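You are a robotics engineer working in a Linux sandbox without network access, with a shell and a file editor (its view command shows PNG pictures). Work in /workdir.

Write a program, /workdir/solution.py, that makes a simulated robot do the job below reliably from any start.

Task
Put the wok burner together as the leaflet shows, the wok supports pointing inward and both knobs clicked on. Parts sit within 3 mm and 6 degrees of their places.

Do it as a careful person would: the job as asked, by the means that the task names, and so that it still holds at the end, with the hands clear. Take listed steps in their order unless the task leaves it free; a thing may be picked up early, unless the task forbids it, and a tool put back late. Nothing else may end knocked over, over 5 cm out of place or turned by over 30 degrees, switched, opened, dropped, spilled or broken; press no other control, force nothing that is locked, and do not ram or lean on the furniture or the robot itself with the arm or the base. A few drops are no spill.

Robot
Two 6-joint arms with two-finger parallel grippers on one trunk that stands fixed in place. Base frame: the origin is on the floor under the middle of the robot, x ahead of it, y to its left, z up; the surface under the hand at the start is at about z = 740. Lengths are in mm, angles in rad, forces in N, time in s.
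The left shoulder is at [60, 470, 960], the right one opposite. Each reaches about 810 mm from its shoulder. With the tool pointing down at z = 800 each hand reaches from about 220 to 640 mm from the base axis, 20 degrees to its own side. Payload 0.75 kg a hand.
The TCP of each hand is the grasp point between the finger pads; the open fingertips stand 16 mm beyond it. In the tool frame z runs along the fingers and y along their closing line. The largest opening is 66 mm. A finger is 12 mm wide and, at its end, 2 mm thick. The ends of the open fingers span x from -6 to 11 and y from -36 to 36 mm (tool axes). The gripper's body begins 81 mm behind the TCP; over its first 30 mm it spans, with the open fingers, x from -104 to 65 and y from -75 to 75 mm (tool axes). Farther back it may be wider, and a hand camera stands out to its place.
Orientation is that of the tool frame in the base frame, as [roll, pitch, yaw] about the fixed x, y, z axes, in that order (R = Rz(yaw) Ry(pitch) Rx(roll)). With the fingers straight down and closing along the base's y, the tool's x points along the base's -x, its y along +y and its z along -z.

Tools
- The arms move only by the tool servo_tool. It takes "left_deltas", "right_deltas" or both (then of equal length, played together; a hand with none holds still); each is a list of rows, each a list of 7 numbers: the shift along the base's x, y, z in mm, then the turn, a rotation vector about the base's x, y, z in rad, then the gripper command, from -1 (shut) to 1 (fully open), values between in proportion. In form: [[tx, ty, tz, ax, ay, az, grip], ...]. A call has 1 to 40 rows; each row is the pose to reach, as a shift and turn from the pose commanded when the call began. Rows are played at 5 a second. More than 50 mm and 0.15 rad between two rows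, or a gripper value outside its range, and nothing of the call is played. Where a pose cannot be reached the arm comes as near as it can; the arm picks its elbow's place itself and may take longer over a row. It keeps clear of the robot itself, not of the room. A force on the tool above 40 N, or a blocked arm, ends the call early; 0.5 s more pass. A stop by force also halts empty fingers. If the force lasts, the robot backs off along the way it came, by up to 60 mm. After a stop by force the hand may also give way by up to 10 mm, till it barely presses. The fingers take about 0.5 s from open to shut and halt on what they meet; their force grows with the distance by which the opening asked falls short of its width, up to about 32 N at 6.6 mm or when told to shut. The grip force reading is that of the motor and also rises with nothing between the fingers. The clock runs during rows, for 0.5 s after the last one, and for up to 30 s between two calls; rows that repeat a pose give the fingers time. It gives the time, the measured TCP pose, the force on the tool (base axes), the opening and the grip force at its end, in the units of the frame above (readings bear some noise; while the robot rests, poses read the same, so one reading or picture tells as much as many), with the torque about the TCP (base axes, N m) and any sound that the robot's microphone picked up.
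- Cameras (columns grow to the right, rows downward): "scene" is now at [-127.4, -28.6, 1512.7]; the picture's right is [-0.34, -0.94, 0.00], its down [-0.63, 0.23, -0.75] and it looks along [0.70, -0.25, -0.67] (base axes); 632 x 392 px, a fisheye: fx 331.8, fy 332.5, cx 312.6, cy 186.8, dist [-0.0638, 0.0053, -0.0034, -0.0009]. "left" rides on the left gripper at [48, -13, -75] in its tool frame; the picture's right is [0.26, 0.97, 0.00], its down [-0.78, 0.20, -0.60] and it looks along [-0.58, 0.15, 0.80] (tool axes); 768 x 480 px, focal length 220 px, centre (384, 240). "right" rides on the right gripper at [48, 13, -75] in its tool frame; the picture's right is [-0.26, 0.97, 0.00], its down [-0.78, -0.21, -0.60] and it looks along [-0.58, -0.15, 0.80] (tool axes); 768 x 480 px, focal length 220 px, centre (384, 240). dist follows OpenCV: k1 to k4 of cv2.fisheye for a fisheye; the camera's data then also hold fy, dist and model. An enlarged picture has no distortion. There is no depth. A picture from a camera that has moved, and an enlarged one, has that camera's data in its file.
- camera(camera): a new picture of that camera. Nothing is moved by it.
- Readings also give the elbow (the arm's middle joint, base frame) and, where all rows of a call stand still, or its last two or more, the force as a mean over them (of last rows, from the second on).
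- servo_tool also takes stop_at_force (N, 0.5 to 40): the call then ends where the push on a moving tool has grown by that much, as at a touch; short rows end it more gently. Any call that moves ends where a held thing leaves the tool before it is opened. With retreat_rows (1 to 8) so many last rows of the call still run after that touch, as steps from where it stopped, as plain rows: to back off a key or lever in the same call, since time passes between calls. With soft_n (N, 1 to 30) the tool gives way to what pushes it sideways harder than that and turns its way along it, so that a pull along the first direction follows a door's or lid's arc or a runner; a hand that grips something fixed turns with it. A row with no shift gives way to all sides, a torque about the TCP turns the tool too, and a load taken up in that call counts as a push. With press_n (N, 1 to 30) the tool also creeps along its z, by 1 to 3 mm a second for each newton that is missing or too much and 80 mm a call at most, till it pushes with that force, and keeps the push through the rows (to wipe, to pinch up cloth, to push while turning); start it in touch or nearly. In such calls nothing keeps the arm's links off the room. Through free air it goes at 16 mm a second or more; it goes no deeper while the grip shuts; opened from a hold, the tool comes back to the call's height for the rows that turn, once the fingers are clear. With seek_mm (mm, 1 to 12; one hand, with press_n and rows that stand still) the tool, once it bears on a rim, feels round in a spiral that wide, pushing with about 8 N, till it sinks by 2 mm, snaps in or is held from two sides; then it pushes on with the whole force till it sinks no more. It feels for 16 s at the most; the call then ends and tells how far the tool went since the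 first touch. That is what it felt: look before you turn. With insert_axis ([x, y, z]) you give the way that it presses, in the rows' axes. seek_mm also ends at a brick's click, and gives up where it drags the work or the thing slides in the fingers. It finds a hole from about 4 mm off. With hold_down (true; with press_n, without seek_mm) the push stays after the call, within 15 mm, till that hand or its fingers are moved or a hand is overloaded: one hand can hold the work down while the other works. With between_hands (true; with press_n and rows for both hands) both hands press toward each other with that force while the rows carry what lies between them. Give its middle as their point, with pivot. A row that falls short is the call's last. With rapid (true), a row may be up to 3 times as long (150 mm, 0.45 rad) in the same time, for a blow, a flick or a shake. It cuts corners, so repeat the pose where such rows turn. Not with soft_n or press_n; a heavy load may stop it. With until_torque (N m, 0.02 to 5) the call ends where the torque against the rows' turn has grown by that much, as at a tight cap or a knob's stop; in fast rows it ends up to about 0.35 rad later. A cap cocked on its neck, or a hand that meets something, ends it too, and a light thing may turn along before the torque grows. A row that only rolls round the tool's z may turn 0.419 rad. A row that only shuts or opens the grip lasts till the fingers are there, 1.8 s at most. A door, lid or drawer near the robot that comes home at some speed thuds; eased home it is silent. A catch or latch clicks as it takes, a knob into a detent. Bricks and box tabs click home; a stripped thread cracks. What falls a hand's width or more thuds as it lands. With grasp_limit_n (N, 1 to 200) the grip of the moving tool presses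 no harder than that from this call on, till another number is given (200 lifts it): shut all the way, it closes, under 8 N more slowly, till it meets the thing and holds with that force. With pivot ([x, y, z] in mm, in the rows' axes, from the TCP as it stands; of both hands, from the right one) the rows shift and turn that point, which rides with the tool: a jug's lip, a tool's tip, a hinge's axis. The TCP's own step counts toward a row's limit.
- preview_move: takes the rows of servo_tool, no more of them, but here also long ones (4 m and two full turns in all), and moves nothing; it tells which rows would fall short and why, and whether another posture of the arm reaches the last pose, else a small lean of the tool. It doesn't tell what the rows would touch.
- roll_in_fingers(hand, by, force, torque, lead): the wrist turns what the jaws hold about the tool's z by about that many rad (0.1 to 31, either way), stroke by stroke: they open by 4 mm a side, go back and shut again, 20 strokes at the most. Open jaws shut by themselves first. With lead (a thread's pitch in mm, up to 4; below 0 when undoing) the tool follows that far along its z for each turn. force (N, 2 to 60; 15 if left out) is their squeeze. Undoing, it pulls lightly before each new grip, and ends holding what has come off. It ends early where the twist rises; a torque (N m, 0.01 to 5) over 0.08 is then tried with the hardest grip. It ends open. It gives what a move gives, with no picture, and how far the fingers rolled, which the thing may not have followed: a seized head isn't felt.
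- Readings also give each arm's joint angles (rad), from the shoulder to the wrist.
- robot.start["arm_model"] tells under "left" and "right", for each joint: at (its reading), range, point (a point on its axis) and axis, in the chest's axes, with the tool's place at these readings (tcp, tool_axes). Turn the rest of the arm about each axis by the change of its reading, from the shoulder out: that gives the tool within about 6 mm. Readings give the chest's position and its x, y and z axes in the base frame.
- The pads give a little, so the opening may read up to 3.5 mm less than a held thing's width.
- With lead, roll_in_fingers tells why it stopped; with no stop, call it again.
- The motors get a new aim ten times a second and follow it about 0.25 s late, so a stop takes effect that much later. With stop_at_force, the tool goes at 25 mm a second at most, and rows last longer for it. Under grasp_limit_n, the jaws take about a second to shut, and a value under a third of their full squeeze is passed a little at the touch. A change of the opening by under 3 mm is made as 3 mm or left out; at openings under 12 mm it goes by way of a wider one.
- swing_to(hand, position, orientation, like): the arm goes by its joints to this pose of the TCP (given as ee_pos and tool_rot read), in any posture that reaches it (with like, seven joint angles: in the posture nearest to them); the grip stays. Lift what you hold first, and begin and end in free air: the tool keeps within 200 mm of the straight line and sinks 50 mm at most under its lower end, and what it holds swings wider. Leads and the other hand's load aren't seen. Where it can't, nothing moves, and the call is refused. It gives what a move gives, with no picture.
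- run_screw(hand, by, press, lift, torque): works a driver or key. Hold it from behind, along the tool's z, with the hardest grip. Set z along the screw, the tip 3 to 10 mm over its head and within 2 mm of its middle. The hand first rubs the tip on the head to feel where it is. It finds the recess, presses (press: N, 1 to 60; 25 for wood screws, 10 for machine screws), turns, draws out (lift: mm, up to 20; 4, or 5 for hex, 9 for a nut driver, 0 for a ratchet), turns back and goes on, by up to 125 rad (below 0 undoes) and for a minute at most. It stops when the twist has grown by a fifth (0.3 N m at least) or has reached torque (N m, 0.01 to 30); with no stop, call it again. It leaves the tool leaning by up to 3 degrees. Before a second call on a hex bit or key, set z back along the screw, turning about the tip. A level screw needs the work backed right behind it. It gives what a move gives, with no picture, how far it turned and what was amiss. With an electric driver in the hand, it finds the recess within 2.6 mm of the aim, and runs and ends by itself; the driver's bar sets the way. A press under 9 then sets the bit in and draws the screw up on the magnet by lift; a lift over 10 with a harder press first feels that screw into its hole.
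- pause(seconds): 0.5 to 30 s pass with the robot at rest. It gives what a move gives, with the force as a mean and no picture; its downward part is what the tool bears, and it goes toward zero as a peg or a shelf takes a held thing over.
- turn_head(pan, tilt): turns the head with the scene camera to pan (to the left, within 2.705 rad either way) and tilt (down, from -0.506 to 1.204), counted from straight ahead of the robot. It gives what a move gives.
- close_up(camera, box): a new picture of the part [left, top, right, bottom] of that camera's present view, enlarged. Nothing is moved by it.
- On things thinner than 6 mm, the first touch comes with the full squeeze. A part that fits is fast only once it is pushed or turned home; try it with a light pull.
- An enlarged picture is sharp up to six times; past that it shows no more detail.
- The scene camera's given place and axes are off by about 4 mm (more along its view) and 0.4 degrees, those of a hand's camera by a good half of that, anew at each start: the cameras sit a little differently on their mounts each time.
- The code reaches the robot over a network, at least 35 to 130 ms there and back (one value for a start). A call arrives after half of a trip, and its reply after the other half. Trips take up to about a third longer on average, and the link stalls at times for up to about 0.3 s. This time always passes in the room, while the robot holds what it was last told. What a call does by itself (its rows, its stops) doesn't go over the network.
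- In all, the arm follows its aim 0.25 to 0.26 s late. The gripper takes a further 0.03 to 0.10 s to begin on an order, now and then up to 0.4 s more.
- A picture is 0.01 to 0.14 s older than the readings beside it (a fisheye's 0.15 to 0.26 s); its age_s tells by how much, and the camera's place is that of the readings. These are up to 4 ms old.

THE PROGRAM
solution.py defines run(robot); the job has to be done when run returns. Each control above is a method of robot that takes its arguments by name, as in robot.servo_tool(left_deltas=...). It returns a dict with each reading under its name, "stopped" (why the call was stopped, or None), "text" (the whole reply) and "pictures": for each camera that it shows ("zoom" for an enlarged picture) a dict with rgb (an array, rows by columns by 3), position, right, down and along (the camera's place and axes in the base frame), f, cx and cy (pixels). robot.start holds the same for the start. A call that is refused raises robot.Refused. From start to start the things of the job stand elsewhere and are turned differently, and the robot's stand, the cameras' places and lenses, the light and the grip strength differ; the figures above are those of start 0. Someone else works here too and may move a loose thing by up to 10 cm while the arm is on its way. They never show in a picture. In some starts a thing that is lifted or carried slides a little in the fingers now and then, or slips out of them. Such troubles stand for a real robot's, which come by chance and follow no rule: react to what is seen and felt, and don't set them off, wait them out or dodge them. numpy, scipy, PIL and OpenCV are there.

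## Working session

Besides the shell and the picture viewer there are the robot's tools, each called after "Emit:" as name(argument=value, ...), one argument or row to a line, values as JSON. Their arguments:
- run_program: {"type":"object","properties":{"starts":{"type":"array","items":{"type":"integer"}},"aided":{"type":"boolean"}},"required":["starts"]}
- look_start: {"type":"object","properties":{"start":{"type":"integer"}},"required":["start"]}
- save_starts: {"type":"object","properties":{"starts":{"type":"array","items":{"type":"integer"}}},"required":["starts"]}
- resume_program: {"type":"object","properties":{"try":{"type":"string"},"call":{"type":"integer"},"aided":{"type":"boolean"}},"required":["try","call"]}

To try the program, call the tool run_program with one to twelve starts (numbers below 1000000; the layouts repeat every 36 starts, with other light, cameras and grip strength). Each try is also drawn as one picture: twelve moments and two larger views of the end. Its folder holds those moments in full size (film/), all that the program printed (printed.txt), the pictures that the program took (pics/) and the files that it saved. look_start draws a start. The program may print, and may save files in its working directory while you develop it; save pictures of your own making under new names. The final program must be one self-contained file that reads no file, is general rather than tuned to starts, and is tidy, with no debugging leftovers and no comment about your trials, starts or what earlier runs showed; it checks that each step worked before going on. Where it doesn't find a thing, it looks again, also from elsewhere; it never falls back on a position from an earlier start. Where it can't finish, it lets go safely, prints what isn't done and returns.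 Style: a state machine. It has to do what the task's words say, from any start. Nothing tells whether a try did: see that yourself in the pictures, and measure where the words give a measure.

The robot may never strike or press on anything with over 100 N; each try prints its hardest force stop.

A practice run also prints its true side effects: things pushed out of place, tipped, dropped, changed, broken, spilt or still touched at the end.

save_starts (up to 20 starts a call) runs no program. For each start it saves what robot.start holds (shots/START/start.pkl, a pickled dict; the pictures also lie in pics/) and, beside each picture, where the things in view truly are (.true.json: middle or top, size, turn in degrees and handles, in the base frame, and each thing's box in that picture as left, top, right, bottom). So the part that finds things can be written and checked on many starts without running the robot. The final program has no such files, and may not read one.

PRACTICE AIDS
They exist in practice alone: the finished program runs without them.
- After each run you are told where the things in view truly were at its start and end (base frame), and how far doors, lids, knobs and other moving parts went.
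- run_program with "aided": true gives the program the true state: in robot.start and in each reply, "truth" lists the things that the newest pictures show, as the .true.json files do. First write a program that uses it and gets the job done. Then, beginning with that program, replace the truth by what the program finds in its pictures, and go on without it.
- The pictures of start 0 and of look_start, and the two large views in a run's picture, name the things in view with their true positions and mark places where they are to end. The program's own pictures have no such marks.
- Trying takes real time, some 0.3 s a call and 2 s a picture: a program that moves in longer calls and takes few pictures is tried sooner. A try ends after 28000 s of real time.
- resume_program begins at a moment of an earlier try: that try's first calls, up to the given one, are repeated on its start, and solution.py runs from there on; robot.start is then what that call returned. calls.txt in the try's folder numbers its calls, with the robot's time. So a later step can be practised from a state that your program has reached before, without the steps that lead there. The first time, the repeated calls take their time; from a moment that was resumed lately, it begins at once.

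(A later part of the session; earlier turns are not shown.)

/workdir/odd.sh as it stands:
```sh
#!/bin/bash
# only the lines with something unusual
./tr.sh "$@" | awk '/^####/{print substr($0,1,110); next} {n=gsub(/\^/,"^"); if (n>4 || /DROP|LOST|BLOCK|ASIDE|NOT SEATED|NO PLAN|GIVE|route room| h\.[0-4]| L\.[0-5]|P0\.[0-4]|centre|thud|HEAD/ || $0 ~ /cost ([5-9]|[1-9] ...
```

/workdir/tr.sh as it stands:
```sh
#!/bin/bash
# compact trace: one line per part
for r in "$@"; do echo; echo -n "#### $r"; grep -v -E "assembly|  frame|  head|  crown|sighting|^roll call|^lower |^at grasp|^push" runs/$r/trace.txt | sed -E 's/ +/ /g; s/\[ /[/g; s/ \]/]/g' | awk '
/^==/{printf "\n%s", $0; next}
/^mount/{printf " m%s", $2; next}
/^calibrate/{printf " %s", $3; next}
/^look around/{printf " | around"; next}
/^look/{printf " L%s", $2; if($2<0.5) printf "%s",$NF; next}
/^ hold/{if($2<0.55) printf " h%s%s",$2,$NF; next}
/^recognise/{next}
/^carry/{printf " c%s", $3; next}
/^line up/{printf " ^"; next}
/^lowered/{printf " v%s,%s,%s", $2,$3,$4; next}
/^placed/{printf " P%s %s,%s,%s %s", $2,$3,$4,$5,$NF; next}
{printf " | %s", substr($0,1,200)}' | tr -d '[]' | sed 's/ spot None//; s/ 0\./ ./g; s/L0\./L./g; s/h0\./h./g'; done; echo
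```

View /workdir/runs/032_start72/film.png

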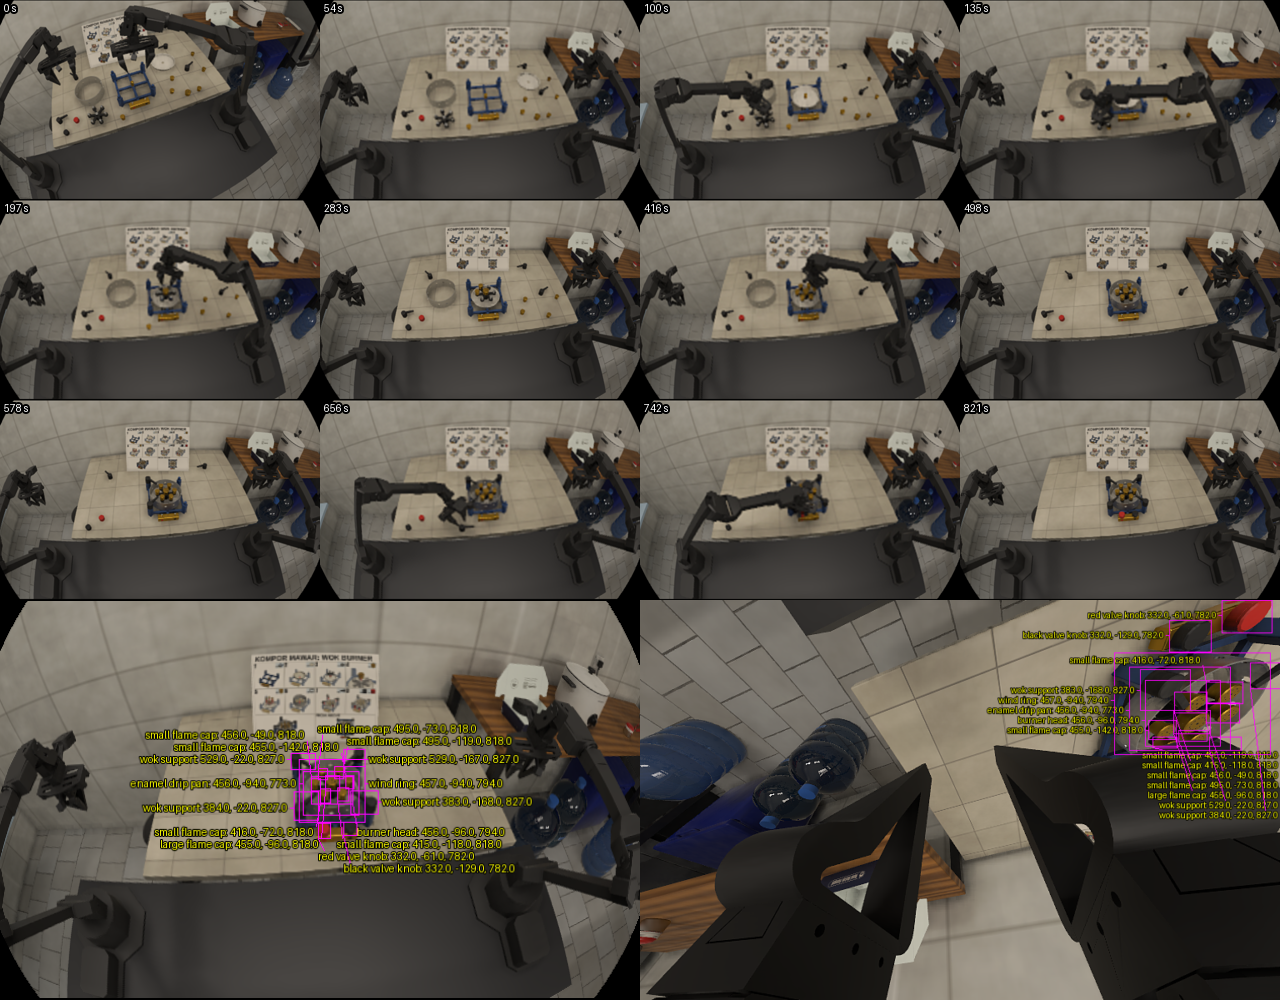

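Emit:
run_program(
  starts=[80,81,82,83,84,85,86,87,88,89,90,91],
)

```text
start 80: the program ran to its end; ended at 720 s after 518 calls; force stops 0; side effects: none; picture: runs/033_start80/film.png
truly, at the start (base frame, mm): enamel drip pan middle [529.0, -209.0, 749.0], turned -96.0 degrees; burner head middle [379.0, 257.0, 767.0], turned -179.0 degrees; small flame cap middle [280.0, -1.0, 752.0], turned -118.0 degrees; small flame cap middle [401.0, -245.0, 752.0], turned 106.0 degrees; small flame cap middle [351.0, -216.0, 752.0], turned -139.0 degrees; small flame cap middle [339.0, -146.0, 752.0], turned -152.0 degrees; small flame cap middle [377.0, -447.0, 752.0], turned 77.0 degrees; large flame cap middle [482.0, -389.0, 752.0], turned 179.0 degrees; wind ring middle [574.0, 335.0, 770.0], turned 178.0 degrees; wok support middle [362.0, -310.0, 757.0], turned -153.0 degrees; wok support middle [603.0, -340.0, 757.0], turned -23.0 degrees; wok support middle [398.0, 452.0, 757.0], turned -141.0 degrees; wok support middle [653.0, 489.0, 757.0], turned -26.0 degrees; red valve knob middle [340.0, 366.0, 751.0], turned 84.0 degrees; black valve knob middle [425.0, 369.0, 751.0], turned -114.0 degrees; burner frame middle [440.0, 5.0, 785.0], turned -90.0 degrees
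truly, at the end (base frame, mm): enamel drip pan middle [457.0, 6.0, 773.0], turned -86.0 degrees; burner head middle [456.0, 4.0, 794.0], turned -150.0 degrees; small flame cap middle [496.0, 27.0, 818.0], turned -47.0 degrees; small flame cap middle [496.0, -19.0, 818.0], turned -156.0 degrees; small flame cap middle [417.0, 28.0, 818.0], turned -52.0 degrees; small flame cap middle [457.0, 50.0, 818.0], turned -62.0 degrees; small flame cap middle [456.0, -42.0, 818.0], turned -127.0 degrees; small flame cap middle [417.0, -18.0, 818.0], turned -7.0 degrees; large flame cap middle [456.0, 4.0, 818.0], turned -76.0 degrees; wind ring middle [457.0, 4.0, 794.0], turned 123.0 degrees; wok support middle [383.0, -68.0, 827.0], turned -135.0 degrees; wok support middle [529.0, -68.0, 827.0], turned -45.0 degrees; wok support middle [383.0, 78.0, 827.0], turned 135.0 degrees; wok support middle [529.0, 77.0, 827.0], turned 45.0 degrees; red valve knob middle [332.0, 39.0, 782.0], turned -51.0 degrees; black valve knob middle [332.0, -29.0, 782.0], turned -109.0 degrees
truly, parts that move: lid side flap turns from 101 (shut) to 0 (open) degrees: -0 at the start, -0 to -0 on the way, -0 at the end

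start 81: the program ran to its end; ended at 698 s after 504 calls; force stops 0; side effects: none; picture: runs/033_start81/film.png
truly, at the start (base frame, mm): enamel drip pan middle [632.0, -242.0, 749.0], turned -100.0 degrees; burner head middle [391.0, 204.0, 767.0], turned -80.0 degrees; small flame cap middle [507.0, -362.0, 752.0], turned 5.0 degrees; small flame cap middle [447.0, -231.0, 752.0], turned 71.0 degrees; small flame cap middle [331.0, -212.0, 752.0], turned -146.0 degrees; small flame cap middle [317.0, -88.0, 752.0], turned 90.0 degrees; small flame cap middle [322.0, 86.0, 752.0], turned -176.0 degrees; small flame cap middle [394.0, -234.0, 752.0], turned -111.0 degrees; large flame cap middle [390.0, -323.0, 752.0], turned -52.0 degrees; wind ring middle [586.0, 263.0, 770.0], turned -86.0 degrees; wok support middle [473.0, -418.0, 757.0], turned 15.0 degrees; wok support middle [620.0, -426.0, 757.0], turned -118.0 degrees; wok support middle [577.0, 486.0, 757.0], turned 94.0 degrees; wok support middle [369.0, 330.0, 757.0], turned -3.0 degrees; red valve knob middle [410.0, 484.0, 751.0], turned 140.0 degrees; black valve knob middle [496.0, 403.0, 751.0], turned 114.0 degrees
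truly, at the end (base frame, mm): enamel drip pan middle [506.0, 6.0, 773.0], turned -82.0 degrees; burner head middle [505.0, 5.0, 794.0], turned -149.0 degrees; small flame cap middle [505.0, 51.0, 818.0], turned -23.0 degrees; small flame cap middle [465.0, 28.0, 818.0], turned 156.0 degrees; small flame cap middle [466.0, -19.0, 818.0], turned 148.0 degrees; small flame cap middle [545.0, 28.0, 818.0], turned 115.0 degrees; small flame cap middle [545.0, -18.0, 818.0], turned -156.0 degrees; small flame cap middle [506.0, -41.0, 818.0], turned -136.0 degrees; large flame cap middle [505.0, 5.0, 818.0], turned -117.0 degrees; wind ring middle [505.0, 4.0, 794.0], turned -142.0 degrees; wok support middle [578.0, -68.0, 827.0], turned -45.0 degrees; wok support middle [433.0, -68.0, 827.0], turned -135.0 degrees; wok support middle [433.0, 78.0, 827.0], turned 135.0 degrees; wok support middle [579.0, 77.0, 827.0], turned 46.0 degrees; red valve knob middle [382.0, 39.0, 782.0], turned 54.0 degrees; black valve knob middle [382.0, -29.0, 782.0], turned 64.0 degrees

start 82: the program ran to its end; ended at 812 s after 584 calls; force stops 0; side effects: none; picture: runs/033_start82/film.png
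truly, at the start (base frame, mm): enamel drip pan middle [529.0, -313.0, 749.0], turned -88.0 degrees; burner head middle [355.0, 107.0, 767.0], turned -90.0 degrees; small flame cap middle [352.0, -262.0, 752.0], turned 95.0 degrees; small flame cap middle [386.0, -313.0, 752.0], turned -81.0 degrees; small flame cap middle [557.0, -495.0, 752.0], turned -24.0 degrees; small flame cap middle [342.0, -441.0, 752.0], turned 99.0 degrees; small flame cap middle [263.0, -297.0, 752.0], turned -62.0 degrees; large flame cap middle [714.0, -442.0, 752.0], turned -151.0 degrees; wind ring middle [541.0, 119.0, 770.0], turned -91.0 degrees; wok support middle [442.0, -490.0, 757.0], turned -56.0 degrees; wok support middle [544.0, -557.0, 757.0], turned -7.0 degrees; wok support middle [545.0, 401.0, 757.0], turned 23.0 degrees; wok support middle [487.0, 291.0, 757.0], turned -7.0 degrees; red valve knob middle [386.0, 329.0, 751.0], turned -113.0 degrees; black valve knob middle [265.0, 15.0, 751.0], turned -92.0 degrees; burner frame middle [440.0, -95.0, 785.0], turned -90.0 degrees
truly, at the end (base frame, mm): enamel drip pan middle [457.0, -95.0, 773.0], turned -83.0 degrees; burner head middle [456.0, -95.0, 794.0], turned -90.0 degrees; small flame cap middle [456.0, -50.0, 818.0], turned 40.0 degrees; small flame cap middle [496.0, -73.0, 818.0], turned -130.0 degrees; small flame cap middle [495.0, -118.0, 818.0], turned -50.0 degrees; small flame cap middle [455.0, -142.0, 818.0], turned 149.0 degrees; small flame cap middle [416.0, -118.0, 818.0], turned -162.0 degrees; small flame cap middle [416.0, -72.0, 818.0], turned 127.0 degrees; large flame cap middle [455.0, -96.0, 818.0], turned -90.0 degrees; wind ring middle [456.0, -96.0, 794.0], turned -81.0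 degrees; wok support middle [529.0, -22.0, 827.0], turned 45.0 degrees; wok support middle [529.0, -168.0, 827.0], turned -45.0 degrees; wok support middle [384.0, -22.0, 827.0], turned 135.0 degrees; wok support middle [383.0, -168.0, 827.0], turned -135.0 degrees; red valve knob middle [332.0, -61.0, 782.0], turned -44.0 degrees; black valve knob middle [332.0, -129.0, 782.0], turned 14.0 degrees

start 83: the program ran to its end; ended at 724 s after 533 calls; force stops 0; side effects: none; picture: runs/033_start83/film.png
truly, at the start (base frame, mm): enamel drip pan middle [586.0, -250.0, 749.0], turned -93.0 degrees; burner head middle [441.0, 148.0, 767.0], turned -163.0 degrees; small flame cap middle [334.0, -158.0, 752.0], turned -115.0 degrees; small flame cap middle [550.0, -397.0, 752.0], turned 81.0 degrees; small flame cap middle [458.0, -332.0, 752.0], turned 160.0 degrees; small flame cap middle [319.0, -84.0, 752.0], turned -33.0 degrees; small flame cap middle [604.0, -394.0, 752.0], turned -99.0 degrees; large flame cap middle [337.0, -417.0, 752.0], turned -17.0 degrees; wind ring middle [701.0, 339.0, 770.0], turned -56.0 degrees; wok support middle [354.0, -248.0, 757.0], turned 106.0 degrees; wok support middle [370.0, -520.0, 757.0], turned -132.0 degrees; wok support middle [467.0, 436.0, 757.0], turned -110.0 degrees; wok support middle [496.0, 322.0, 757.0], turned 117.0 degrees; red valve knob middle [376.0, 251.0, 751.0], turned 80.0 degrees; black valve knob middle [333.0, 134.0, 751.0], turned -33.0 degrees; burner frame middle [490.0, -45.0, 785.0], turned -90.0 degrees
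truly, at the end (base frame, mm): enamel drip pan middle [506.0, -46.0, 773.0], turned -69.0 degrees; burner head middle [506.0, -45.0, 794.0], turned 150.0 degrees; small flame cap middle [466.0, -68.0, 818.0], turned -54.0 degrees; small flame cap middle [466.0, -22.0, 818.0], turned 132.0 degrees; small flame cap middle [546.0, -22.0, 818.0], turned 104.0 degrees; small flame cap middle [506.0, -91.0, 818.0], turned -108.0 degrees; small flame cap middle [506.0, 1.0, 818.0], turned 4.0 degrees; small flame cap middle [546.0, -68.0, 818.0], turned -16.0 degrees; large flame cap middle [507.0, -45.0, 818.0], turned 113.0 degrees; wind ring middle [506.0, -44.0, 794.0], turned -91.0 degrees; wok support middle [579.0, -117.0, 827.0], turned -45.0 degrees; wok support middle [434.0, -118.0, 827.0], turned -135.0 degrees; wok support middle [579.0, 28.0, 827.0], turned 45.0 degrees; wok support middle [433.0, 27.0, 827.0], turned 135.0 degrees; red valve knob middle [382.0, -11.0, 782.0], turned -161.0 degrees; black valve knob middle [382.0, -79.0, 782.0], turned 17.0 degrees

start 84: the program ran to its end; ended at 735 s after 523 calls; force stops 0; side effects: none; picture: runs/033_start84/film.png
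truly, at the start (base frame, mm): enamel drip pan middle [524.0, -265.0, 749.0], turned 2.0 degrees; burner head middle [326.0, 238.0, 767.0], turned -90.0 degrees; small flame cap middle [341.0, -277.0, 752.0], turned -74.0 degrees; small flame cap middle [408.0, -278.0, 752.0], turned -157.0 degrees; small flame cap middle [488.0, -412.0, 752.0], turned -138.0 degrees; small flame cap middle [393.0, -194.0, 752.0], turned 118.0 degrees; small flame cap middle [504.0, -465.0, 752.0], turned -10.0 degrees; small flame cap middle [406.0, -350.0, 752.0], turned -101.0 degrees; large flame cap middle [306.0, -194.0, 752.0], turned 108.0 degrees; wind ring middle [536.0, 256.0, 770.0], turned 4.0 degrees; wok support middle [384.0, -453.0, 757.0], turned 167.0 degrees; wok support middle [607.0, -431.0, 757.0], turned 10.0 degrees; wok support middle [511.0, 424.0, 757.0], turned 57.0 degrees; wok support middle [755.0, 395.0, 757.0], turned 176.0 degrees; red valve knob middle [415.0, 477.0, 751.0], turned -77.0 degrees; black valve knob middle [305.0, 396.0, 751.0], turned 142.0 degrees
truly, at the end (base frame, mm): enamel drip pan middle [457.0, 6.0, 773.0], turned 37.0 degrees; burner head middle [456.0, 5.0, 794.0], turned -30.0 degrees; small flame cap middle [416.0, -18.0, 818.0], turned 16.0 degrees; small flame cap middle [416.0, 28.0, 818.0], turned -107.0 degrees; small flame cap middle [495.0, 27.0, 818.0], turned -8.0 degrees; small flame cap middle [495.0, -18.0, 818.0], turned 143.0 degrees; small flame cap middle [456.0, 50.0, 818.0], turned 115.0 degrees; small flame cap middle [455.0, -41.0, 818.0], turned 8.0 degrees; large flame cap middle [456.0, 4.0, 818.0], turned 178.0 degrees; wind ring middle [456.0, 5.0, 794.0], turned -41.0 degrees; wok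 support middle [528.0, -68.0, 827.0], turned -46.0 degrees; wok support middle [383.0, 78.0, 827.0], turned 135.0 degrees; wok support middle [529.0, 78.0, 827.0], turned 44.0 degrees; wok support middle [383.0, -67.0, 827.0], turned -135.0 degrees; red valve knob middle [332.0, 39.0, 782.0], turned -99.0 degrees; black valve knob middle [332.0, -29.0, 782.0], turned 7.0 degrees

start 85: the program ran to its end; ended at 915 s after 623 calls; force stops 0; side effects: none; picture: runs/033_start85/film.png
truly, at the start (base frame, mm): enamel drip pan middle [641.0, -319.0, 749.0], turned -104.0 degrees; burner head middle [480.0, 120.0, 767.0], turned -81.0 degrees; small flame cap middle [496.0, -307.0, 752.0], turned 115.0 degrees; small flame cap middle [422.0, -411.0, 752.0], turned 37.0 degrees; small flame cap middle [482.0, -550.0, 752.0], turned -163.0 degrees; small flame cap middle [530.0, -455.0, 752.0], turned -141.0 degrees; small flame cap middle [406.0, -339.0, 752.0], turned -67.0 degrees; small flame cap middle [389.0, -530.0, 752.0], turned 156.0 degrees; large flame cap middle [417.0, -273.0, 752.0], turned 90.0 degrees; wind ring middle [649.0, 122.0, 770.0], turned -176.0 degrees; wok support middle [606.0, -496.0, 757.0], turned -26.0 degrees; wok support middle [735.0, -556.0, 757.0], turned 88.0 degrees; wok support middle [451.0, 356.0, 757.0], turned -111.0 degrees; wok support middle [367.0, 114.0, 757.0], turned 97.0 degrees; red valve knob middle [590.0, 363.0, 751.0], turned -31.0 degrees; black valve knob middle [475.0, 235.0, 751.0], turned -102.0 degrees
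truly, at the end (base frame, mm): enamel drip pan middle [557.0, -94.0, 773.0], turned -83.0 degrees; burner head middle [556.0, -96.0, 794.0], turned -90.0 degrees; small flame cap middle [596.0, -73.0, 818.0], turned 69.0 degrees; small flame cap middle [555.0, -142.0, 818.0], turned 12.0 degrees; small flame cap middle [556.0, -50.0, 818.0], turned -173.0 degrees; small flame cap middle [595.0, -118.0, 818.0], turned -130.0 degrees; small flame cap middle [516.0, -72.0, 818.0], turned -157.0 degrees; small flame cap middle [515.0, -118.0, 818.0], turned 125.0 degrees; large flame cap middle [555.0, -96.0, 818.0], turned 39.0 degrees; wind ring middle [557.0, -96.0, 794.0], turned 121.0 degrees; wok support middle [483.0, -167.0, 827.0], turned -135.0 degrees; wok support middle [629.0, -23.0, 827.0], turned 45.0 degrees; wok support middle [629.0, -168.0, 827.0], turned -45.0 degrees; wok support middle [483.0, -22.0, 827.0], turned 135.0 degrees; red valve knob middle [432.0, -61.0, 782.0], turned -15.0 degrees; black valve knob middle [432.0, -129.0, 782.0], turned -43.0 degrees

start 86: the program ran to its end; ended at 858 s after 588 calls; force stops 0; side effects: none; picture: runs/033_start86/film.png
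truly, at the start (base frame, mm): enamel drip pan middle [347.0, -259.0, 749.0], turned -99.0 degrees; burner head middle [314.0, 213.0, 767.0], turned -82.0 degrees; small flame cap middle [218.0, -258.0, 752.0], turned -135.0 degrees; small flame cap middle [233.0, -111.0, 752.0], turned 168.0 degrees; small flame cap middle [232.0, -512.0, 752.0], turned 66.0 degrees; small flame cap middle [223.0, -181.0, 752.0], turned -80.0 degrees; small flame cap middle [451.0, -510.0, 752.0], turned -158.0 degrees; small flame cap middle [242.0, -454.0, 752.0], turned -64.0 degrees; large flame cap middle [340.0, -515.0, 752.0], turned -121.0 degrees; wind ring middle [501.0, 231.0, 770.0], turned -4.0 degrees; wok support middle [549.0, -421.0, 757.0], turned -20.0 degrees; wok support middle [261.0, -404.0, 757.0], turned -179.0 degrees; wok support middle [499.0, 395.0, 757.0], turned -66.0 degrees; wok support middle [258.0, 324.0, 757.0], turned -17.0 degrees; red valve knob middle [346.0, 321.0, 751.0], turned -20.0 degrees; black valve knob middle [321.0, 390.0, 751.0], turned -104.0 degrees
truly, at the end (base frame, mm): enamel drip pan middle [406.0, -44.0, 773.0], turned -118.0 degrees; burner head middle [406.0, -45.0, 794.0], turned 30.0 degrees; small flame cap middle [367.0, -22.0, 818.0], turned -9.0 degrees; small flame cap middle [447.0, -22.0, 818.0], turned 63.0 degrees; small flame cap middle [367.0, -68.0, 818.0], turned 65.0 degrees; small flame cap middle [407.0, 0.0, 818.0], turned 173.0 degrees; small flame cap middle [446.0, -69.0, 818.0], turned -82.0 degrees; small flame cap middle [407.0, -92.0, 818.0], turned 80.0 degrees; large flame cap middle [407.0, -45.0, 818.0], turned -131.0 degrees; wind ring middle [407.0, -45.0, 794.0], turned -45.0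 degrees; wok support middle [333.0, -118.0, 827.0], turned -135.0 degrees; wok support middle [479.0, -118.0, 827.0], turned -45.0 degrees; wok support middle [333.0, 28.0, 827.0], turned 135.0 degrees; wok support middle [479.0, 28.0, 827.0], turned 45.0 degrees; red valve knob middle [282.0, -11.0, 782.0], turned -36.0 degrees; black valve knob middle [282.0, -79.0, 782.0], turned -35.0 degrees

start 87: the program ran to its end; ended at 851 s after 608 calls; force stops 1, the hardest at 40 N; side effects: none; picture: runs/033_start87/film.png
truly, at the start (base frame, mm): enamel drip pan middle [545.0, -384.0, 749.0], turned 110.0 degrees; burner head middle [337.0, 85.0, 767.0], turned 154.0 degrees; small flame cap middle [381.0, -328.0, 752.0], turned -180.0 degrees; small flame cap middle [364.0, -416.0, 752.0], turned 99.0 degrees; small flame cap middle [317.0, -296.0, 752.0], turned 156.0 degrees; small flame cap middle [285.0, -190.0, 752.0], turned -106.0 degrees; small flame cap middle [402.0, -477.0, 752.0], turned 54.0 degrees; small flame cap middle [457.0, -548.0, 752.0], turned 88.0 degrees; large flame cap middle [334.0, -614.0, 752.0], turned -148.0 degrees; wind ring middle [537.0, 92.0, 770.0], turned -82.0 degrees; wok support middle [595.0, -579.0, 757.0], turned 39.0 degrees; wok support middle [512.0, -559.0, 757.0], turned -81.0 degrees; wok support middle [326.0, 313.0, 757.0], turned -140.0 degrees; wok support middle [702.0, 200.0, 757.0], turned 133.0 degrees; red valve knob middle [320.0, 206.0, 751.0], turned -65.0 degrees; black valve knob middle [489.0, 252.0, 751.0], turned -8.0 degrees
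truly, at the end (base frame, mm): enamel drip pan middle [457.0, -145.0, 773.0], turned 152.0 degrees; burner head middle [456.0, -145.0, 794.0], turned 90.0 degrees; small flame cap middle [456.0, -100.0, 818.0], turned -161.0 degrees; small flame cap middle [416.0, -168.0, 818.0], turned 129.0 degrees; small flame cap middle [456.0, -191.0, 818.0], turned -178.0 degrees; small flame cap middle [495.0, -122.0, 818.0], turned -137.0 degrees; small flame cap middle [496.0, -168.0, 818.0], turned 172.0 degrees; small flame cap middle [416.0, -123.0, 818.0], turned 94.0 degrees; large flame cap middle [456.0, -145.0, 818.0], turned -82.0 degrees; wind ring middle [457.0, -145.0, 794.0], turned -136.0 degrees; wok support middle [383.0, -218.0, 827.0], turned -135.0 degrees; wok support middle [529.0, -73.0, 827.0], turned 45.0 degrees; wok support middle [383.0, -73.0, 827.0], turned 135.0 degrees; wok support middle [529.0, -217.0, 827.0], turned -45.0 degrees; red valve knob middle [332.0, -111.0, 782.0], turned -129.0 degrees; black valve knob middle [332.0, -179.0, 782.0], turned -139.0 degrees

start 88: the program ran to its end; ended at 809 s after 580 calls; force stops 0; side effects: none; picture: runs/033_start88/film.png
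truly, at the start (base frame, mm): enamel drip pan middle [567.0, -321.0, 749.0], turned -90.0 degrees; burner head middle [394.0, 150.0, 767.0], turned -87.0 degrees; small flame cap middle [708.0, -254.0, 752.0], turned -91.0 degrees; small flame cap middle [414.0, -263.0, 752.0], turned -51.0 degrees; small flame cap middle [422.0, -375.0, 752.0], turned -113.0 degrees; small flame cap middle [369.0, -483.0, 752.0], turned 56.0 degrees; small flame cap middle [352.0, -273.0, 752.0], turned 111.0 degrees; small flame cap middle [677.0, -314.0, 752.0], turned -105.0 degrees; large flame cap middle [543.0, -583.0, 752.0], turned -35.0 degrees; wind ring middle [578.0, 155.0, 770.0], turned -105.0 degrees; wok support middle [461.0, -533.0, 757.0], turned 35.0 degrees; wok support middle [740.0, -449.0, 757.0], turned 119.0 degrees; wok support middle [728.0, 314.0, 757.0], turned -37.0 degrees; wok support middle [484.0, 391.0, 757.0], turned -94.0 degrees; red valve knob middle [411.0, 350.0, 751.0], turned 142.0 degrees; black valve knob middle [583.0, 325.0, 751.0], turned -123.0 degrees
truly, at the end (base frame, mm): enamel drip pan middle [507.0, -95.0, 773.0], turned -65.0 degrees; burner head middle [506.0, -96.0, 794.0], turned -150.0 degrees; small flame cap middle [466.0, -119.0, 819.0], turned -95.0 degrees; small flame cap middle [546.0, -73.0, 818.0], turned -106.0 degrees; small flame cap middle [506.0, -50.0, 818.0], turned -158.0 degrees; small flame cap middle [505.0, -142.0, 818.0], turned 112.0 degrees; small flame cap middle [466.0, -73.0, 819.0], turned -14.0 degrees; small flame cap middle [545.0, -119.0, 818.0], turned -56.0 degrees; large flame cap middle [505.0, -96.0, 818.0], turned 95.0 degrees; wind ring middle [506.0, -94.0, 794.0], turned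 -129.0 degrees; wok support middle [579.0, -22.0, 827.0], turned 44.0 degrees; wok support middle [434.0, -169.0, 827.0], turned -137.0 degrees; wok support middle [579.0, -168.0, 827.0], turned -45.0 degrees; wok support middle [434.0, -22.0, 827.0], turned 135.0 degrees; red valve knob middle [382.0, -61.0, 782.0], turned -157.0 degrees; black valve knob middle [382.0, -129.0, 782.0], turned -97.0 degrees

start 89: the program ran to its end; ended at 848 s after 586 calls; force stops 0; side effects: none; picture: runs/033_start89/film.png
truly, at the start (base frame, mm): enamel drip pan middle [483.0, -382.0, 749.0], turned -90.0 degrees; burner head middle [280.0, 92.0, 767.0], turned -94.0 degrees; small flame cap middle [291.0, -4.0, 752.0], turned -87.0 degrees; small flame cap middle [356.0, -618.0, 752.0], turned -124.0 degrees; small flame cap middle [351.0, -551.0, 752.0], turned -69.0 degrees; small flame cap middle [432.0, -495.0, 752.0], turned 56.0 degrees; small flame cap middle [501.0, -538.0, 752.0], turned 106.0 degrees; small flame cap middle [355.0, -317.0, 752.0], turned -69.0 degrees; large flame cap middle [209.0, -250.0, 752.0], turned -141.0 degrees; wind ring middle [474.0, 108.0, 770.0], turned 90.0 degrees; wok support middle [232.0, -503.0, 757.0], turned 128.0 degrees; wok support middle [334.0, -414.0, 757.0], turned -90.0 degrees; wok support middle [666.0, 267.0, 757.0], turned 137.0 degrees; wok support middle [477.0, 321.0, 757.0], turned 173.0 degrees; red valve knob middle [278.0, 230.0, 751.0], turned 139.0 degrees; black valve knob middle [260.0, 320.0, 751.0], turned 36.0 degrees
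truly, at the end (base frame, mm): enamel drip pan middle [407.0, -145.0, 773.0], turned -36.0 degrees; burner head middle [406.0, -145.0, 794.0], turned -90.0 degrees; small flame cap middle [405.0, -99.0, 818.0], turned -107.0 degrees; small flame cap middle [367.0, -168.0, 818.0], turned 20.0 degrees; small flame cap middle [445.0, -122.0, 818.0], turned -15.0 degrees; small flame cap middle [445.0, -168.0, 818.0], turned 16.0 degrees; small flame cap middle [366.0, -122.0, 818.0], turned 121.0 degrees; small flame cap middle [406.0, -191.0, 818.0], turned -34.0 degrees; large flame cap middle [406.0, -145.0, 818.0], turned 59.0 degrees; wind ring middle [405.0, -145.0, 794.0], turned 44.0 degrees; wok support middle [333.0, -218.0, 827.0], turned -135.0 degrees; wok support middle [479.0, -72.0, 827.0], turned 45.0 degrees; wok support middle [334.0, -72.0, 827.0], turned 135.0 degrees; wok support middle [478.0, -218.0, 827.0], turned -45.0 degrees; red valve knob middle [282.0, -111.0, 782.0], turned -135.0 degrees; black valve knob middle [282.0, -179.0, 782.0], turned 5.0 degrees

start 90: the program ran to its end; ended at 1018 s after 691 calls; force stops 0; side effects: none; picture: runs/033_start90/film.png
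truly, at the start (base frame, mm): enamel drip pan middle [501.0, -368.0, 749.0], turned -87.0 degrees; burner head middle [302.0, 129.0, 767.0], turned -159.0 degrees; small flame cap middle [280.0, -298.0, 752.0], turned -50.0 degrees; small flame cap middle [262.0, -447.0, 752.0], turned -175.0 degrees; small flame cap middle [276.0, -539.0, 752.0], turned 157.0 degrees; small flame cap middle [230.0, -507.0, 752.0], turned -180.0 degrees; small flame cap middle [577.0, -104.0, 752.0], turned 45.0 degrees; small flame cap middle [334.0, -492.0, 752.0], turned -18.0 degrees; large flame cap middle [422.0, -594.0, 752.0], turned 71.0 degrees; wind ring middle [504.0, 65.0, 770.0], turned -89.0 degrees; wok support middle [254.0, -625.0, 757.0], turned 63.0 degrees; wok support middle [632.0, -496.0, 757.0], turned -156.0 degrees; wok support middle [606.0, 218.0, 757.0], turned 84.0 degrees; wok support middle [440.0, 322.0, 757.0], turned 41.0 degrees; red valve knob middle [319.0, 232.0, 751.0], turned 74.0 degrees; black valve knob middle [260.0, 283.0, 751.0], turned -65.0 degrees
truly, at the end (base frame, mm): enamel drip pan middle [407.0, -145.0, 773.0], turned -46.0 degrees; burner head middle [406.0, -145.0, 794.0], turned 151.0 degrees; small flame cap middle [406.0, -191.0, 818.0], turned -31.0 degrees; small flame cap middle [446.0, -122.0, 818.0], turned -129.0 degrees; small flame cap middle [367.0, -168.0, 819.0], turned -137.0 degrees; small flame cap middle [406.0, -99.0, 818.0], turned -90.0 degrees; small flame cap middle [446.0, -168.0, 818.0], turned -14.0 degrees; small flame cap middle [366.0, -123.0, 819.0], turned 104.0 degrees; large flame cap middle [406.0, -145.0, 818.0], turned 132.0 degrees; wind ring middle [407.0, -144.0, 794.0],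 turned -127.0 degrees; wok support middle [333.0, -218.0, 827.0], turned -136.0 degrees; wok support middle [478.0, -73.0, 827.0], turned 45.0 degrees; wok support middle [334.0, -73.0, 827.0], turned 134.0 degrees; wok support middle [479.0, -217.0, 827.0], turned -45.0 degrees; red valve knob middle [282.0, -111.0, 782.0], turned 144.0 degrees; black valve knob middle [282.0, -179.0, 783.0], turned -65.0 degrees
not done: 1 x black knob

start 91: the program ran to its end; ended at 750 s after 541 calls; force stops 0; side effects: none; picture: runs/033_start91/film.png
truly, at the start (base frame, mm): enamel drip pan middle [491.0, -255.0, 749.0], turned -89.0 degrees; burner head middle [300.0, 176.0, 767.0], turned 16.0 degrees; small flame cap middle [219.0, -383.0, 752.0], turned 170.0 degrees; small flame cap middle [356.0, -250.0, 752.0], turned 100.0 degrees; small flame cap middle [565.0, -396.0, 752.0], turned 68.0 degrees; small flame cap middle [218.0, 45.0, 752.0], turned -16.0 degrees; small flame cap middle [554.0, -23.0, 752.0], turned -136.0 degrees; small flame cap middle [443.0, -372.0, 752.0], turned 168.0 degrees; large flame cap middle [243.0, -209.0, 752.0], turned 149.0 degrees; wind ring middle [491.0, 192.0, 770.0], turned -99.0 degrees; wok support middle [326.0, -401.0, 757.0], turned 177.0 degrees; wok support middle [385.0, -498.0, 757.0], turned 115.0 degrees; wok support middle [568.0, 349.0, 757.0], turned -50.0 degrees; wok support middle [375.0, 403.0, 757.0], turned -111.0 degrees; red valve knob middle [306.0, 398.0, 751.0], turned 40.0 degrees; black valve knob middle [279.0, 325.0, 751.0], turned -63.0 degrees
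truly, at the end (base frame, mm): enamel drip pan middle [406.0, -44.0, 773.0], turned -47.0 degrees; burner head middle [406.0, -45.0, 794.0], turned -89.0 degrees; small flame cap middle [407.0, -91.0, 818.0], turned -83.0 degrees; small flame cap middle [405.0, 0.0, 818.0], turned -162.0 degrees; small flame cap middle [446.0, -68.0, 818.0], turned 173.0 degrees; small flame cap middle [365.0, -23.0, 818.0], turned -166.0 degrees; small flame cap middle [366.0, -69.0, 818.0], turned 169.0 degrees; small flame cap middle [445.0, -22.0, 818.0], turned -86.0 degrees; large flame cap middle [405.0, -45.0, 818.0], turned 50.0 degrees; wind ring middle [406.0, -46.0, 794.0], turned -148.0 degrees; wok support middle [334.0, -118.0, 827.0], turned -136.0 degrees; wok support middle [479.0, -118.0, 827.0], turned -45.0 degrees; wok support middle [333.0, 28.0, 827.0], turned 135.0 degrees; wok support middle [479.0, 28.0, 827.0], turned 45.0 degrees; red valve knob middle [282.0, -11.0, 782.0], turned -95.0 degrees; black valve knob middle [282.0, -79.0, 782.0], turned 150.0 degrees
```

```bash
cd /workdir && R=$(ls runs | grep ^033); W=560 ./odd.sh $R | sed -E 's/\| twists.*//'
```

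```text
#### 033_start80 | frame .89 466.4 12.1 .31 | leaflet .85 257.2 -61.6 9.41 #1 m0.99 .86 .86 m0.94 .85 .78
== burner head left 389.2 264.7 seat 0 lean 25.00 cost 2.02 L.89 L.87 c0.00 ^ ^ ^ ^ ^ ^ v0.6,-0.5,0.4 P0.91 .5,-0.2,0.4 #28
== small cap right 674.5 -463.7 seat 0 lean 30.00 cost 1.34 L.94 L.00#38 | LOST
== small cap right 390.1 -438.5 seat 4 lean 10.00 cost .60 L.84 L.82 c0.00 h.54#79 ^ ^ v-0.4,-0.1,0.3 | true up 2.32 .55 .25 P0.76 .1,0.5,0.3 #83 | NO PLAN small cap
== small cap right 728. -500.1 seat 3 lean 40.00 cost 5.60 L.93 L.90 c0.97 ^ ^ v0.7,-0.4,0.1 P0.68 .5,-0.,0.3 #94
== black knob left 435.7 376.8 seat 0 lean 5.00 cost .26 L.73 L.63 c0.10 h.53#147 ^ h.49#148 ^ h.48#149 v-0.2,0.9,3.8 P0.45 -0.,0.6,1.1 #150 | !! heard: snap 
#### 033_start81 | frame .87 498.8 -1.3 -0.53 | leaflet .75 235.1 79.4 -2.59 #1 m0.99 .90 .89 m0.99 .90 .86
== burner head left 386.9 199.3 seat 0 lean 35.00 cost 3.76 L.00#17 | LOST
== wind ring left 586.3 256.9 seat 0 lean 15.00 cost .16 L.81 L.82 c0.07 ^ ^ v1.2,0.6,-0.2 | centre .5 -0.3 .6 .00 P0.86 .1,-1.7,-0.1 #95
== wok support right 487.4 -418.4 seat 3 lean 40.00 cost 5.87 L.96 L.97 c1.86 ^ ^ v-0.2,-0.2,-0.3 P0.90 -0.,0.,-0.7 #119
== wok support left 389.5 323.7 seat 0 lean 40.00 cost 5.96 L.96 L.95 c2.37 ^ ^ v0.1,-0.7,-0.6 P0.86 .2,-0.7,-0.9 #127
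#### 033_start82 | frame .85 443.5 -94.5 .11 | leaflet .52 242. 16.2 -3.40 #1 m0.99 .74 .92 m0.99 .89 .86
== small cap right 328.6 -437.7 seat 4 lean 5.00 cost .30 L.74 L.75 c0.01 h.49#77 ^ h.49#78 ^ h.51#79 ^ ^ h.51#81 ^ v-0.4,-0.1,0.3 P0.68 -0.3,-0.2,0.1 #83
== black knob right 253.3 15.4 seat 0 lean 10.00 cost .80 L.63 L.60 h.43#147 c0.24 h.51#149 ^ h.51#150 ^ v2.5,-2.7,13.3 ^ ^ v-1.9,2.7,6.3 ^ ^ v0.8,-0.5,17.5 ^ h.54#159 v0.2,-2.4,17.6 ^ h.53#161 ^ h.53#162 v-1.1,1.7,4.9 P0.72 -1.1,1.3,4.6 #163 | !! heard: snap 
#### 033_start83 | frame .82 503.5 -39.5 -0.00 | leaflet .67 228.5 4. -9.93 #1 m0.97 .87 .89 m0.99 .84 .81
== small cap right 543.1 -387.5 seat 3 lean 20.00 cost .48 L.91 L.82 c0.09 ^ h.45#70 ^ v0.,-0.3,0.2 | true up 1.59 1.28 .80 P0.69 .4,0.2,0.3 #73
== small cap right 452.8 -324.2 seat 5 lean 10.00 cost .29 L.83 L.78 c0.09 h.47#78 ^ ^ v-0.,-0.5,0.5 | true up 3.52 .66 .00 P0.76 -0.2,0.6,0.4 #82
== wind ring left 699.9 344.3 seat 0 lean 20.00 cost 1.79 L.75 L.75 c0.60 ^ ^ v1.7,-1.2,0.2 | centre .4 .2 1. -0.00 P0.79 -0.6,0.8,0.7 #99
== wok support left 457.9 418.4 seat 0 lean 55.00 cost 6.91 L.97 L.93 c1.10 ^ ^ v0.3,-0.3,-0.3 P0.88 -0.2,-0.7,0. #131
== black knob left 331.3 139.1 seat 0 lean 20.00 cost 1.52 L.76 L.73 c0.15 ^ ^ ^ h.47#150 v0.2,-0.4,4.6 P0.55 .4,0.3,0.3 #151 | !! heard: snap 
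#### 033_start84 | frame .86 462. 7.1 .39 | leaflet .65 261.8 -20.1 1.86 #1 m0.98 .84 .89 m0.99 .93 .89
== wind ring left 545.1 260.7 seat 0 lean 10.00 cost .03 L.79 L.81 c0.02 ^ ^ v0.5,1.3,1.1 | centre -1. 1.8 1.3 -0.00 | centre -0.9 1.3 1.2 -0.00 | centre .2 .9 1.3 .00 P0.85 -0.2,0.2,0.6 #96
== wok support left 739.2 404.1 seat None spot 342.9 -133.7 lean 35.00 cost 6.82 L.99 L.99 | set down -0.8 . .7
#### 033_start85 | frame .87 547.1 -102.6 -0.40 | leaflet .75 264.1 40. -8.98 #1 m0.99 .81 .79 m0.99 .87 .89
== small cap right 521.3 -464.3 seat 5 lean 30.00 cost 1.77 L.94 L.83 c0.78 ^ ^ ^ ^ ^ ^ v1.,0.3,-0.7 P0.82 -0.3,0.4,0.2 #48
== small cap right 472.8 -559.6 seat 1 lean 30.00 cost 1.79 L.93 L.00#58 | LOST
== wind ring left 648.7 114.6 seat None spot 480.4 97.9 lean 40.00 cost 13.99 L.58 L.63 | set down 1.4 -0.9 -2.6
== wind ring right 480.4 97.9 seat None spot 657.4 -343.3 lean 55.00 cost 9.08 L.65 L.77 | set down .3 4. -0.
== wind ring right 657.4 -343.3 seat 0 lean 10.00 cost .06 L.79 L.77 c0.02 ^ ^ v1.4,0.4,1. | centre .9 .8 1.3 -0.00 | centre 1.3 .9 1.4 .00 | centre 1.5 .8 1. .00 | centre 1.6 .9 1. .00 P0.89 1.5,0.2,0.4 #113
== wok support left 439.4 329. seat None spot 428.3 78.2 lean 5.00 cost 6.61 L.97 L.96 | set down 2.1 -1.3 -0.1
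== wok support right 726.7 -542.7 seat None spot 425.9 -281.7 lean 45.00 cost 16.22 L.98 L1.00 | set down -0.2 -2.7 .8
== wok support right 425.9 -281.7 seat 0 lean 55.00 cost 7.76 L.95 L.94 c2.43 ^ ^ v0.2,-0.4,0. P0.95 -0.,-0.5,-0.6 #153
#### 033_start86 | frame .90 403.6 -45.1 -0.27 | leaflet .83 211.5 -111.3 5.74 #1 m0.99 .84 .92 m0.98 .89 .85
== burner head left 312.7 212.8 seat 0 lean 25.00 cost 2.39 L.00#17 | LOST
== small cap right 215. -257. seat 0 lean 15.00 cost 1.70 L.89 L.82 | !! stopped in row 4 (right hand): the held thing left the tool | BLOCKED grip stopped in row 4 (right hand): the held thing left the tool | DROP OUT gap .00 | LOST
== small cap right 218.6 -500.7 seat None spot 302.5 -321.6 lean 45.00 cost 8.93
== small cap right 220.1 -313.8 seat None spot 522.2 -293.5 lean 145.00 cost 17.38 L.97 L.99 | set down .8 3.3 -1.2
== small cap right 522.2 -293.5 seat None spot 525.2 -300.6 lean 45.00 cost 8.18 L.89 L.81 | set down -1.3 1.1 .4
== wind ring left 498.9 229.7 seat 0 lean 10.00 cost .03 L.83 L.83 c0.01 ^ ^ v0.9,1.3,0.7 | centre 1.3 .6 1. .00 | centre 1.3 .7 1.1 .00 | centre 1.3 .7 1.3 -0.00 | centre 1.4 .7 .9 -0.00 P0.87 1.1,0.8,0. #115
#### 033_start87 | frame .90 458.8 -145.2 .01 | leaflet .76 251.6 56.2 8.55 #1 m0.99 .86 .84 m0.97 .90 .87
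== small cap right 287.2 -189.7 seat 1 lean .00 cost .36 L.80 L.79 h.49#43 c0.11 ^ ^ v-0.2,-0.,0.3 P0.77 -0.6,0.1,0.2 #48
== small cap right 404.9 -476.9 seat 0 lean .00 cost .41 L.79 L.77 c0.24 h.47#61 ^ h.48#62 ^ h.49#63 ^ v-0.3,0.5,0.3 P0.69 -0.3,0.4,0.1 #65
== small cap right 319.8 -295.7 seat 5 lean 5.00 cost .30 L.74 L.76 h.54#68 c0.02 h.40#70 ^ h.42#71 ^ v-0.5,0.1,0.2 P0.69 -0.3,0.2,0.2 #73
== small cap right 367.2 -415.6 seat 4 lean 5.00 cost .79 L.75 L.74 c0.50 h.41#78 ^ h.43#79 ^ h.42#80 ^ v0.3,-0.1,0.4 P0.72 .3,0.2,0.1 #82
== wind ring right 310.8 54.8 seat 0 lean 10.00 cost .01 L.84 L.82 c0.00 ^ ^ v-1.4,-0.1,0.4 | centre -1.3 1. .3 .00 | centre -1. 1.1 .3 -0.00 | centre .3 1. .4 .00 P0.94 .2,0.8,0.6 #97
== wok support right 617.7 -564.3 seat 0 lean 25.00 cost 1.44 L.93 L.97 c0.05 | !! stopped in row 7 (right hand): the held thing left the tool | BLOCKED carry stopped in row 7 (right hand): the held thing left the tool | DROP OUT gap .00 | LOST
== wok support right 604.5 -504.5 seat None spot 502.4 -367.9 lean 75.00 cost 11.45 L.86 L.90 | set down 2. -1.1 -0.7
== wok support left 684.9 216. seat None spot 298.7 34.8 lean 35.00 cost 5.54 L.96 L.98 | set down 1.5 -0.6 -0.2
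== black knob left 489.8 249.6 seat 0 lean 40.00 cost 3.22 L.83 L.84 c0.51 ^ ^ v-0.6,-1.3,3.7 P0.66 -0.1,-0.4,0.3 #160 | !! heard: snap stops so far: 1, the hardest at 40 N stopped in row 4 (left hand): the force on the tool passed its limit at 40 N; the commanded pose is now the m | BLOCKED press stopped in row 4 (left hand): the force on the tool passed its limit at 40 N | !! stops so far: 1, the hardest at 40 N | !! stops so far: 1
#### 033_start88 | frame .85 502.2 -94.1 -0.11 | leaflet .80 270.7 26.7 4.52 #1 m0.97 .85 .84 m0.93 .83 .82
== small cap right 350.2 -273.4 seat 3 lean 10.00 cost .60 L.85 L.83 c0.11 h.45#69 ^ ^ v0.6,-0.3,1. P0.71 .6,-0.1,0.4 #72
== wind ring right 354.6 106.2 seat 0 lean 15.00 cost .26 L.81 L.83 c0.00 ^ ^ v0.1,1.8,0.6 | centre -0.5 .9 1.5 -0.00 P0.93 -0.2,1.4,0.4 #101
== wok support left 483.6 370.9 seat 1 lean 15.00 cost 1.31 L.99 L.99 c0.04 | !! stopped in row 8 (left hand): the held thing left the tool | BLOCKED carry stopped in row 8 (left hand): the held thing left the tool | DROP OUT gap .00 | LOST #122
== wok support left 750. 302.3 seat None spot 362.5 66.2 lean 40.00 cost 9.14 L.95 L.98 | set down .2 -1.5 -0.2
#### 033_start89 | frame .85 404.1 -136.5 .06 | leaflet .73 206. 93.5 -1.41 #1 m0.99 .82 .87 m0.97 .85 .86
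== wind ring right 295.8 63.4 seat 0 lean 10.00 cost .00 L.84 L.87 c0.00 ^ ^ v-1.,0.7,0.8 | centre -1. .8 .7 -0.00 | centre -1.1 .8 .5 .00 | centre -1.1 .7 .4 -0.00 | centre -1.2 -0. .4 -0.00 P0.96 -1.3,-0.5,0.9 #96
== wok support left 645.3 291.4 seat 1 lean 15.00 cost 1.01 L1.00 L1.00 c0.06 ^ ^ h.48#111 v-0.7,-0.1,-0.2 P0.80 -0.5,-0.,-0.1 #112
== wok support right 214.6 -472.1 seat 2 lean 20.00 cost 8.46 L.94 L.94 c0.06 | !! stopped in row 6 (right hand): the held thing left the tool | BLOCKED carry stopped in row 6 (right hand): the held thing left the tool | DROP OUT gap .00 | LOST
== wok support right 206.8 -489.9 seat 2 lean 20.00 cost 13.85 L.98 L.99 c0.00 ^ ^ v-0.6,-0.3,-0.5 P0.89 -0.7,0.,0.5 #138
== black knob left 258.8 326.9 seat None spot 343.8 43.4 lean 10.00 cost 2.99 L.62 L.70 h.49#149 h.50#150 | set down .4 -1.6 1.9
== black knob right 343.8 43.4 seat 0 lean 5.00 cost .22 L.81 L.57 c0.13 ^ h.53#156 ^ h.54#157 v0.1,-0.4,2. P0.49 -0.2,-0.1,1.5 #158 | !! heard: snap 
#### 033_start90 | frame .92 403.5 -143.1 .05 | leaflet .77 251.4 -68.7 -1.35 #1 m0.76 .82 .78 m0.85 .86 .85
== small cap right 278.4 -296.7 seat 5 lean 5.00 cost .50 L.76 L.76 c0.01 h.47#57 ^ h.53#58 ^ v0.,0.2,1.1 | true up 2.24 1.10 1.45 | true up 1.45 .89 .27 P0.68 -0.5,0.3,0.1 #62
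== small cap right 274.2 -537.1 seat 4 lean 10.00 cost 1.12 L.73 L.72 c0.50 h.49#67 ^ h.53#68 ^ v0.,0.4,0.5 P0.73 .6,0.1,0.1 #70
== wind ring right 335.3 56.9 seat 0 lean 10.00 cost .01 L.70 L.75 h.53#93 c0.00 ^ ^ v-1.6,-0.3,1.9 | centre -1.2 .4 1.8 .00 | centre -1.5 .4 1.7 .00 | centre -1.4 .5 1.6 -0.00 | centre .5 1.8 2. .00 P0.75 .1,-0.1,0.8 #102
== black knob right 303.4 36.9 seat 0 lean 5.00 cost .18 L.72 L.55 c0.17 h.53#155 ^ h.45#156 ^ h.46#157 ^ h.46#158 v-0.1,0.3,2.9 P0.42 2.,0.2,12.2 #159 | NOT SEATED L.00#160 | LOST P0.43 -0.7,-1.4,-0.7 #161 | NOT SEATED L.00#162 | LOST | around+ | NO PLAN black knob | around+ | NO PLAN black knob | around+ |  searched .
#### 033_start91 | frame .90 402.1 -44.5 .31 | leaflet .68 242.4 33.6 -3.99 #1 m0.99 .86 .89 m0.99 .95 .89
== drip pan right 488. -254.4 seat 0 lean 21.56 cost .13 L.87 L.84 | !! stopped in row 6 (right hand): the held thing left the tool | BLOCKED grip stopped in row 6 (right hand): the held thing left the tool | DROP OUT gap .00 | LOST
== wind ring left 484.8 192.5 seat 0 lean 10.00 cost .05 L.81 L.82 c0.04 ^ ^ v0.9,1.2,0.7 | centre 1. .4 .7 -0.00 | centre 1.1 -1. 1. .00 | centre 1. -1.1 1.2 -0.00 | centre .7 -0.4 1.2 -0.00 P0.84 .6,-0.1,0.7 #98
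== wok support right 374.2 -475.8 seat 3 lean 5.00 cost 1.60 L.82 L.83 c0.13 ^ ^ v0.3,0.1,13.1 ^ v0.4,1.3,16.5 ^ ^ v0.2,0.3,-0.6 P0.84 .2,0.4,-0.7 #119
== black knob left 273. 323.8 seat 0 lean 10.00 cost 1.43 L.76 L.67 c0.59 h.46#148 ^ h.42#149 ^ h.46#150 v-0.3,-0.6,5. P0.49 -0.3,-0.2,0.4 #151 | !! heard: snap 
```

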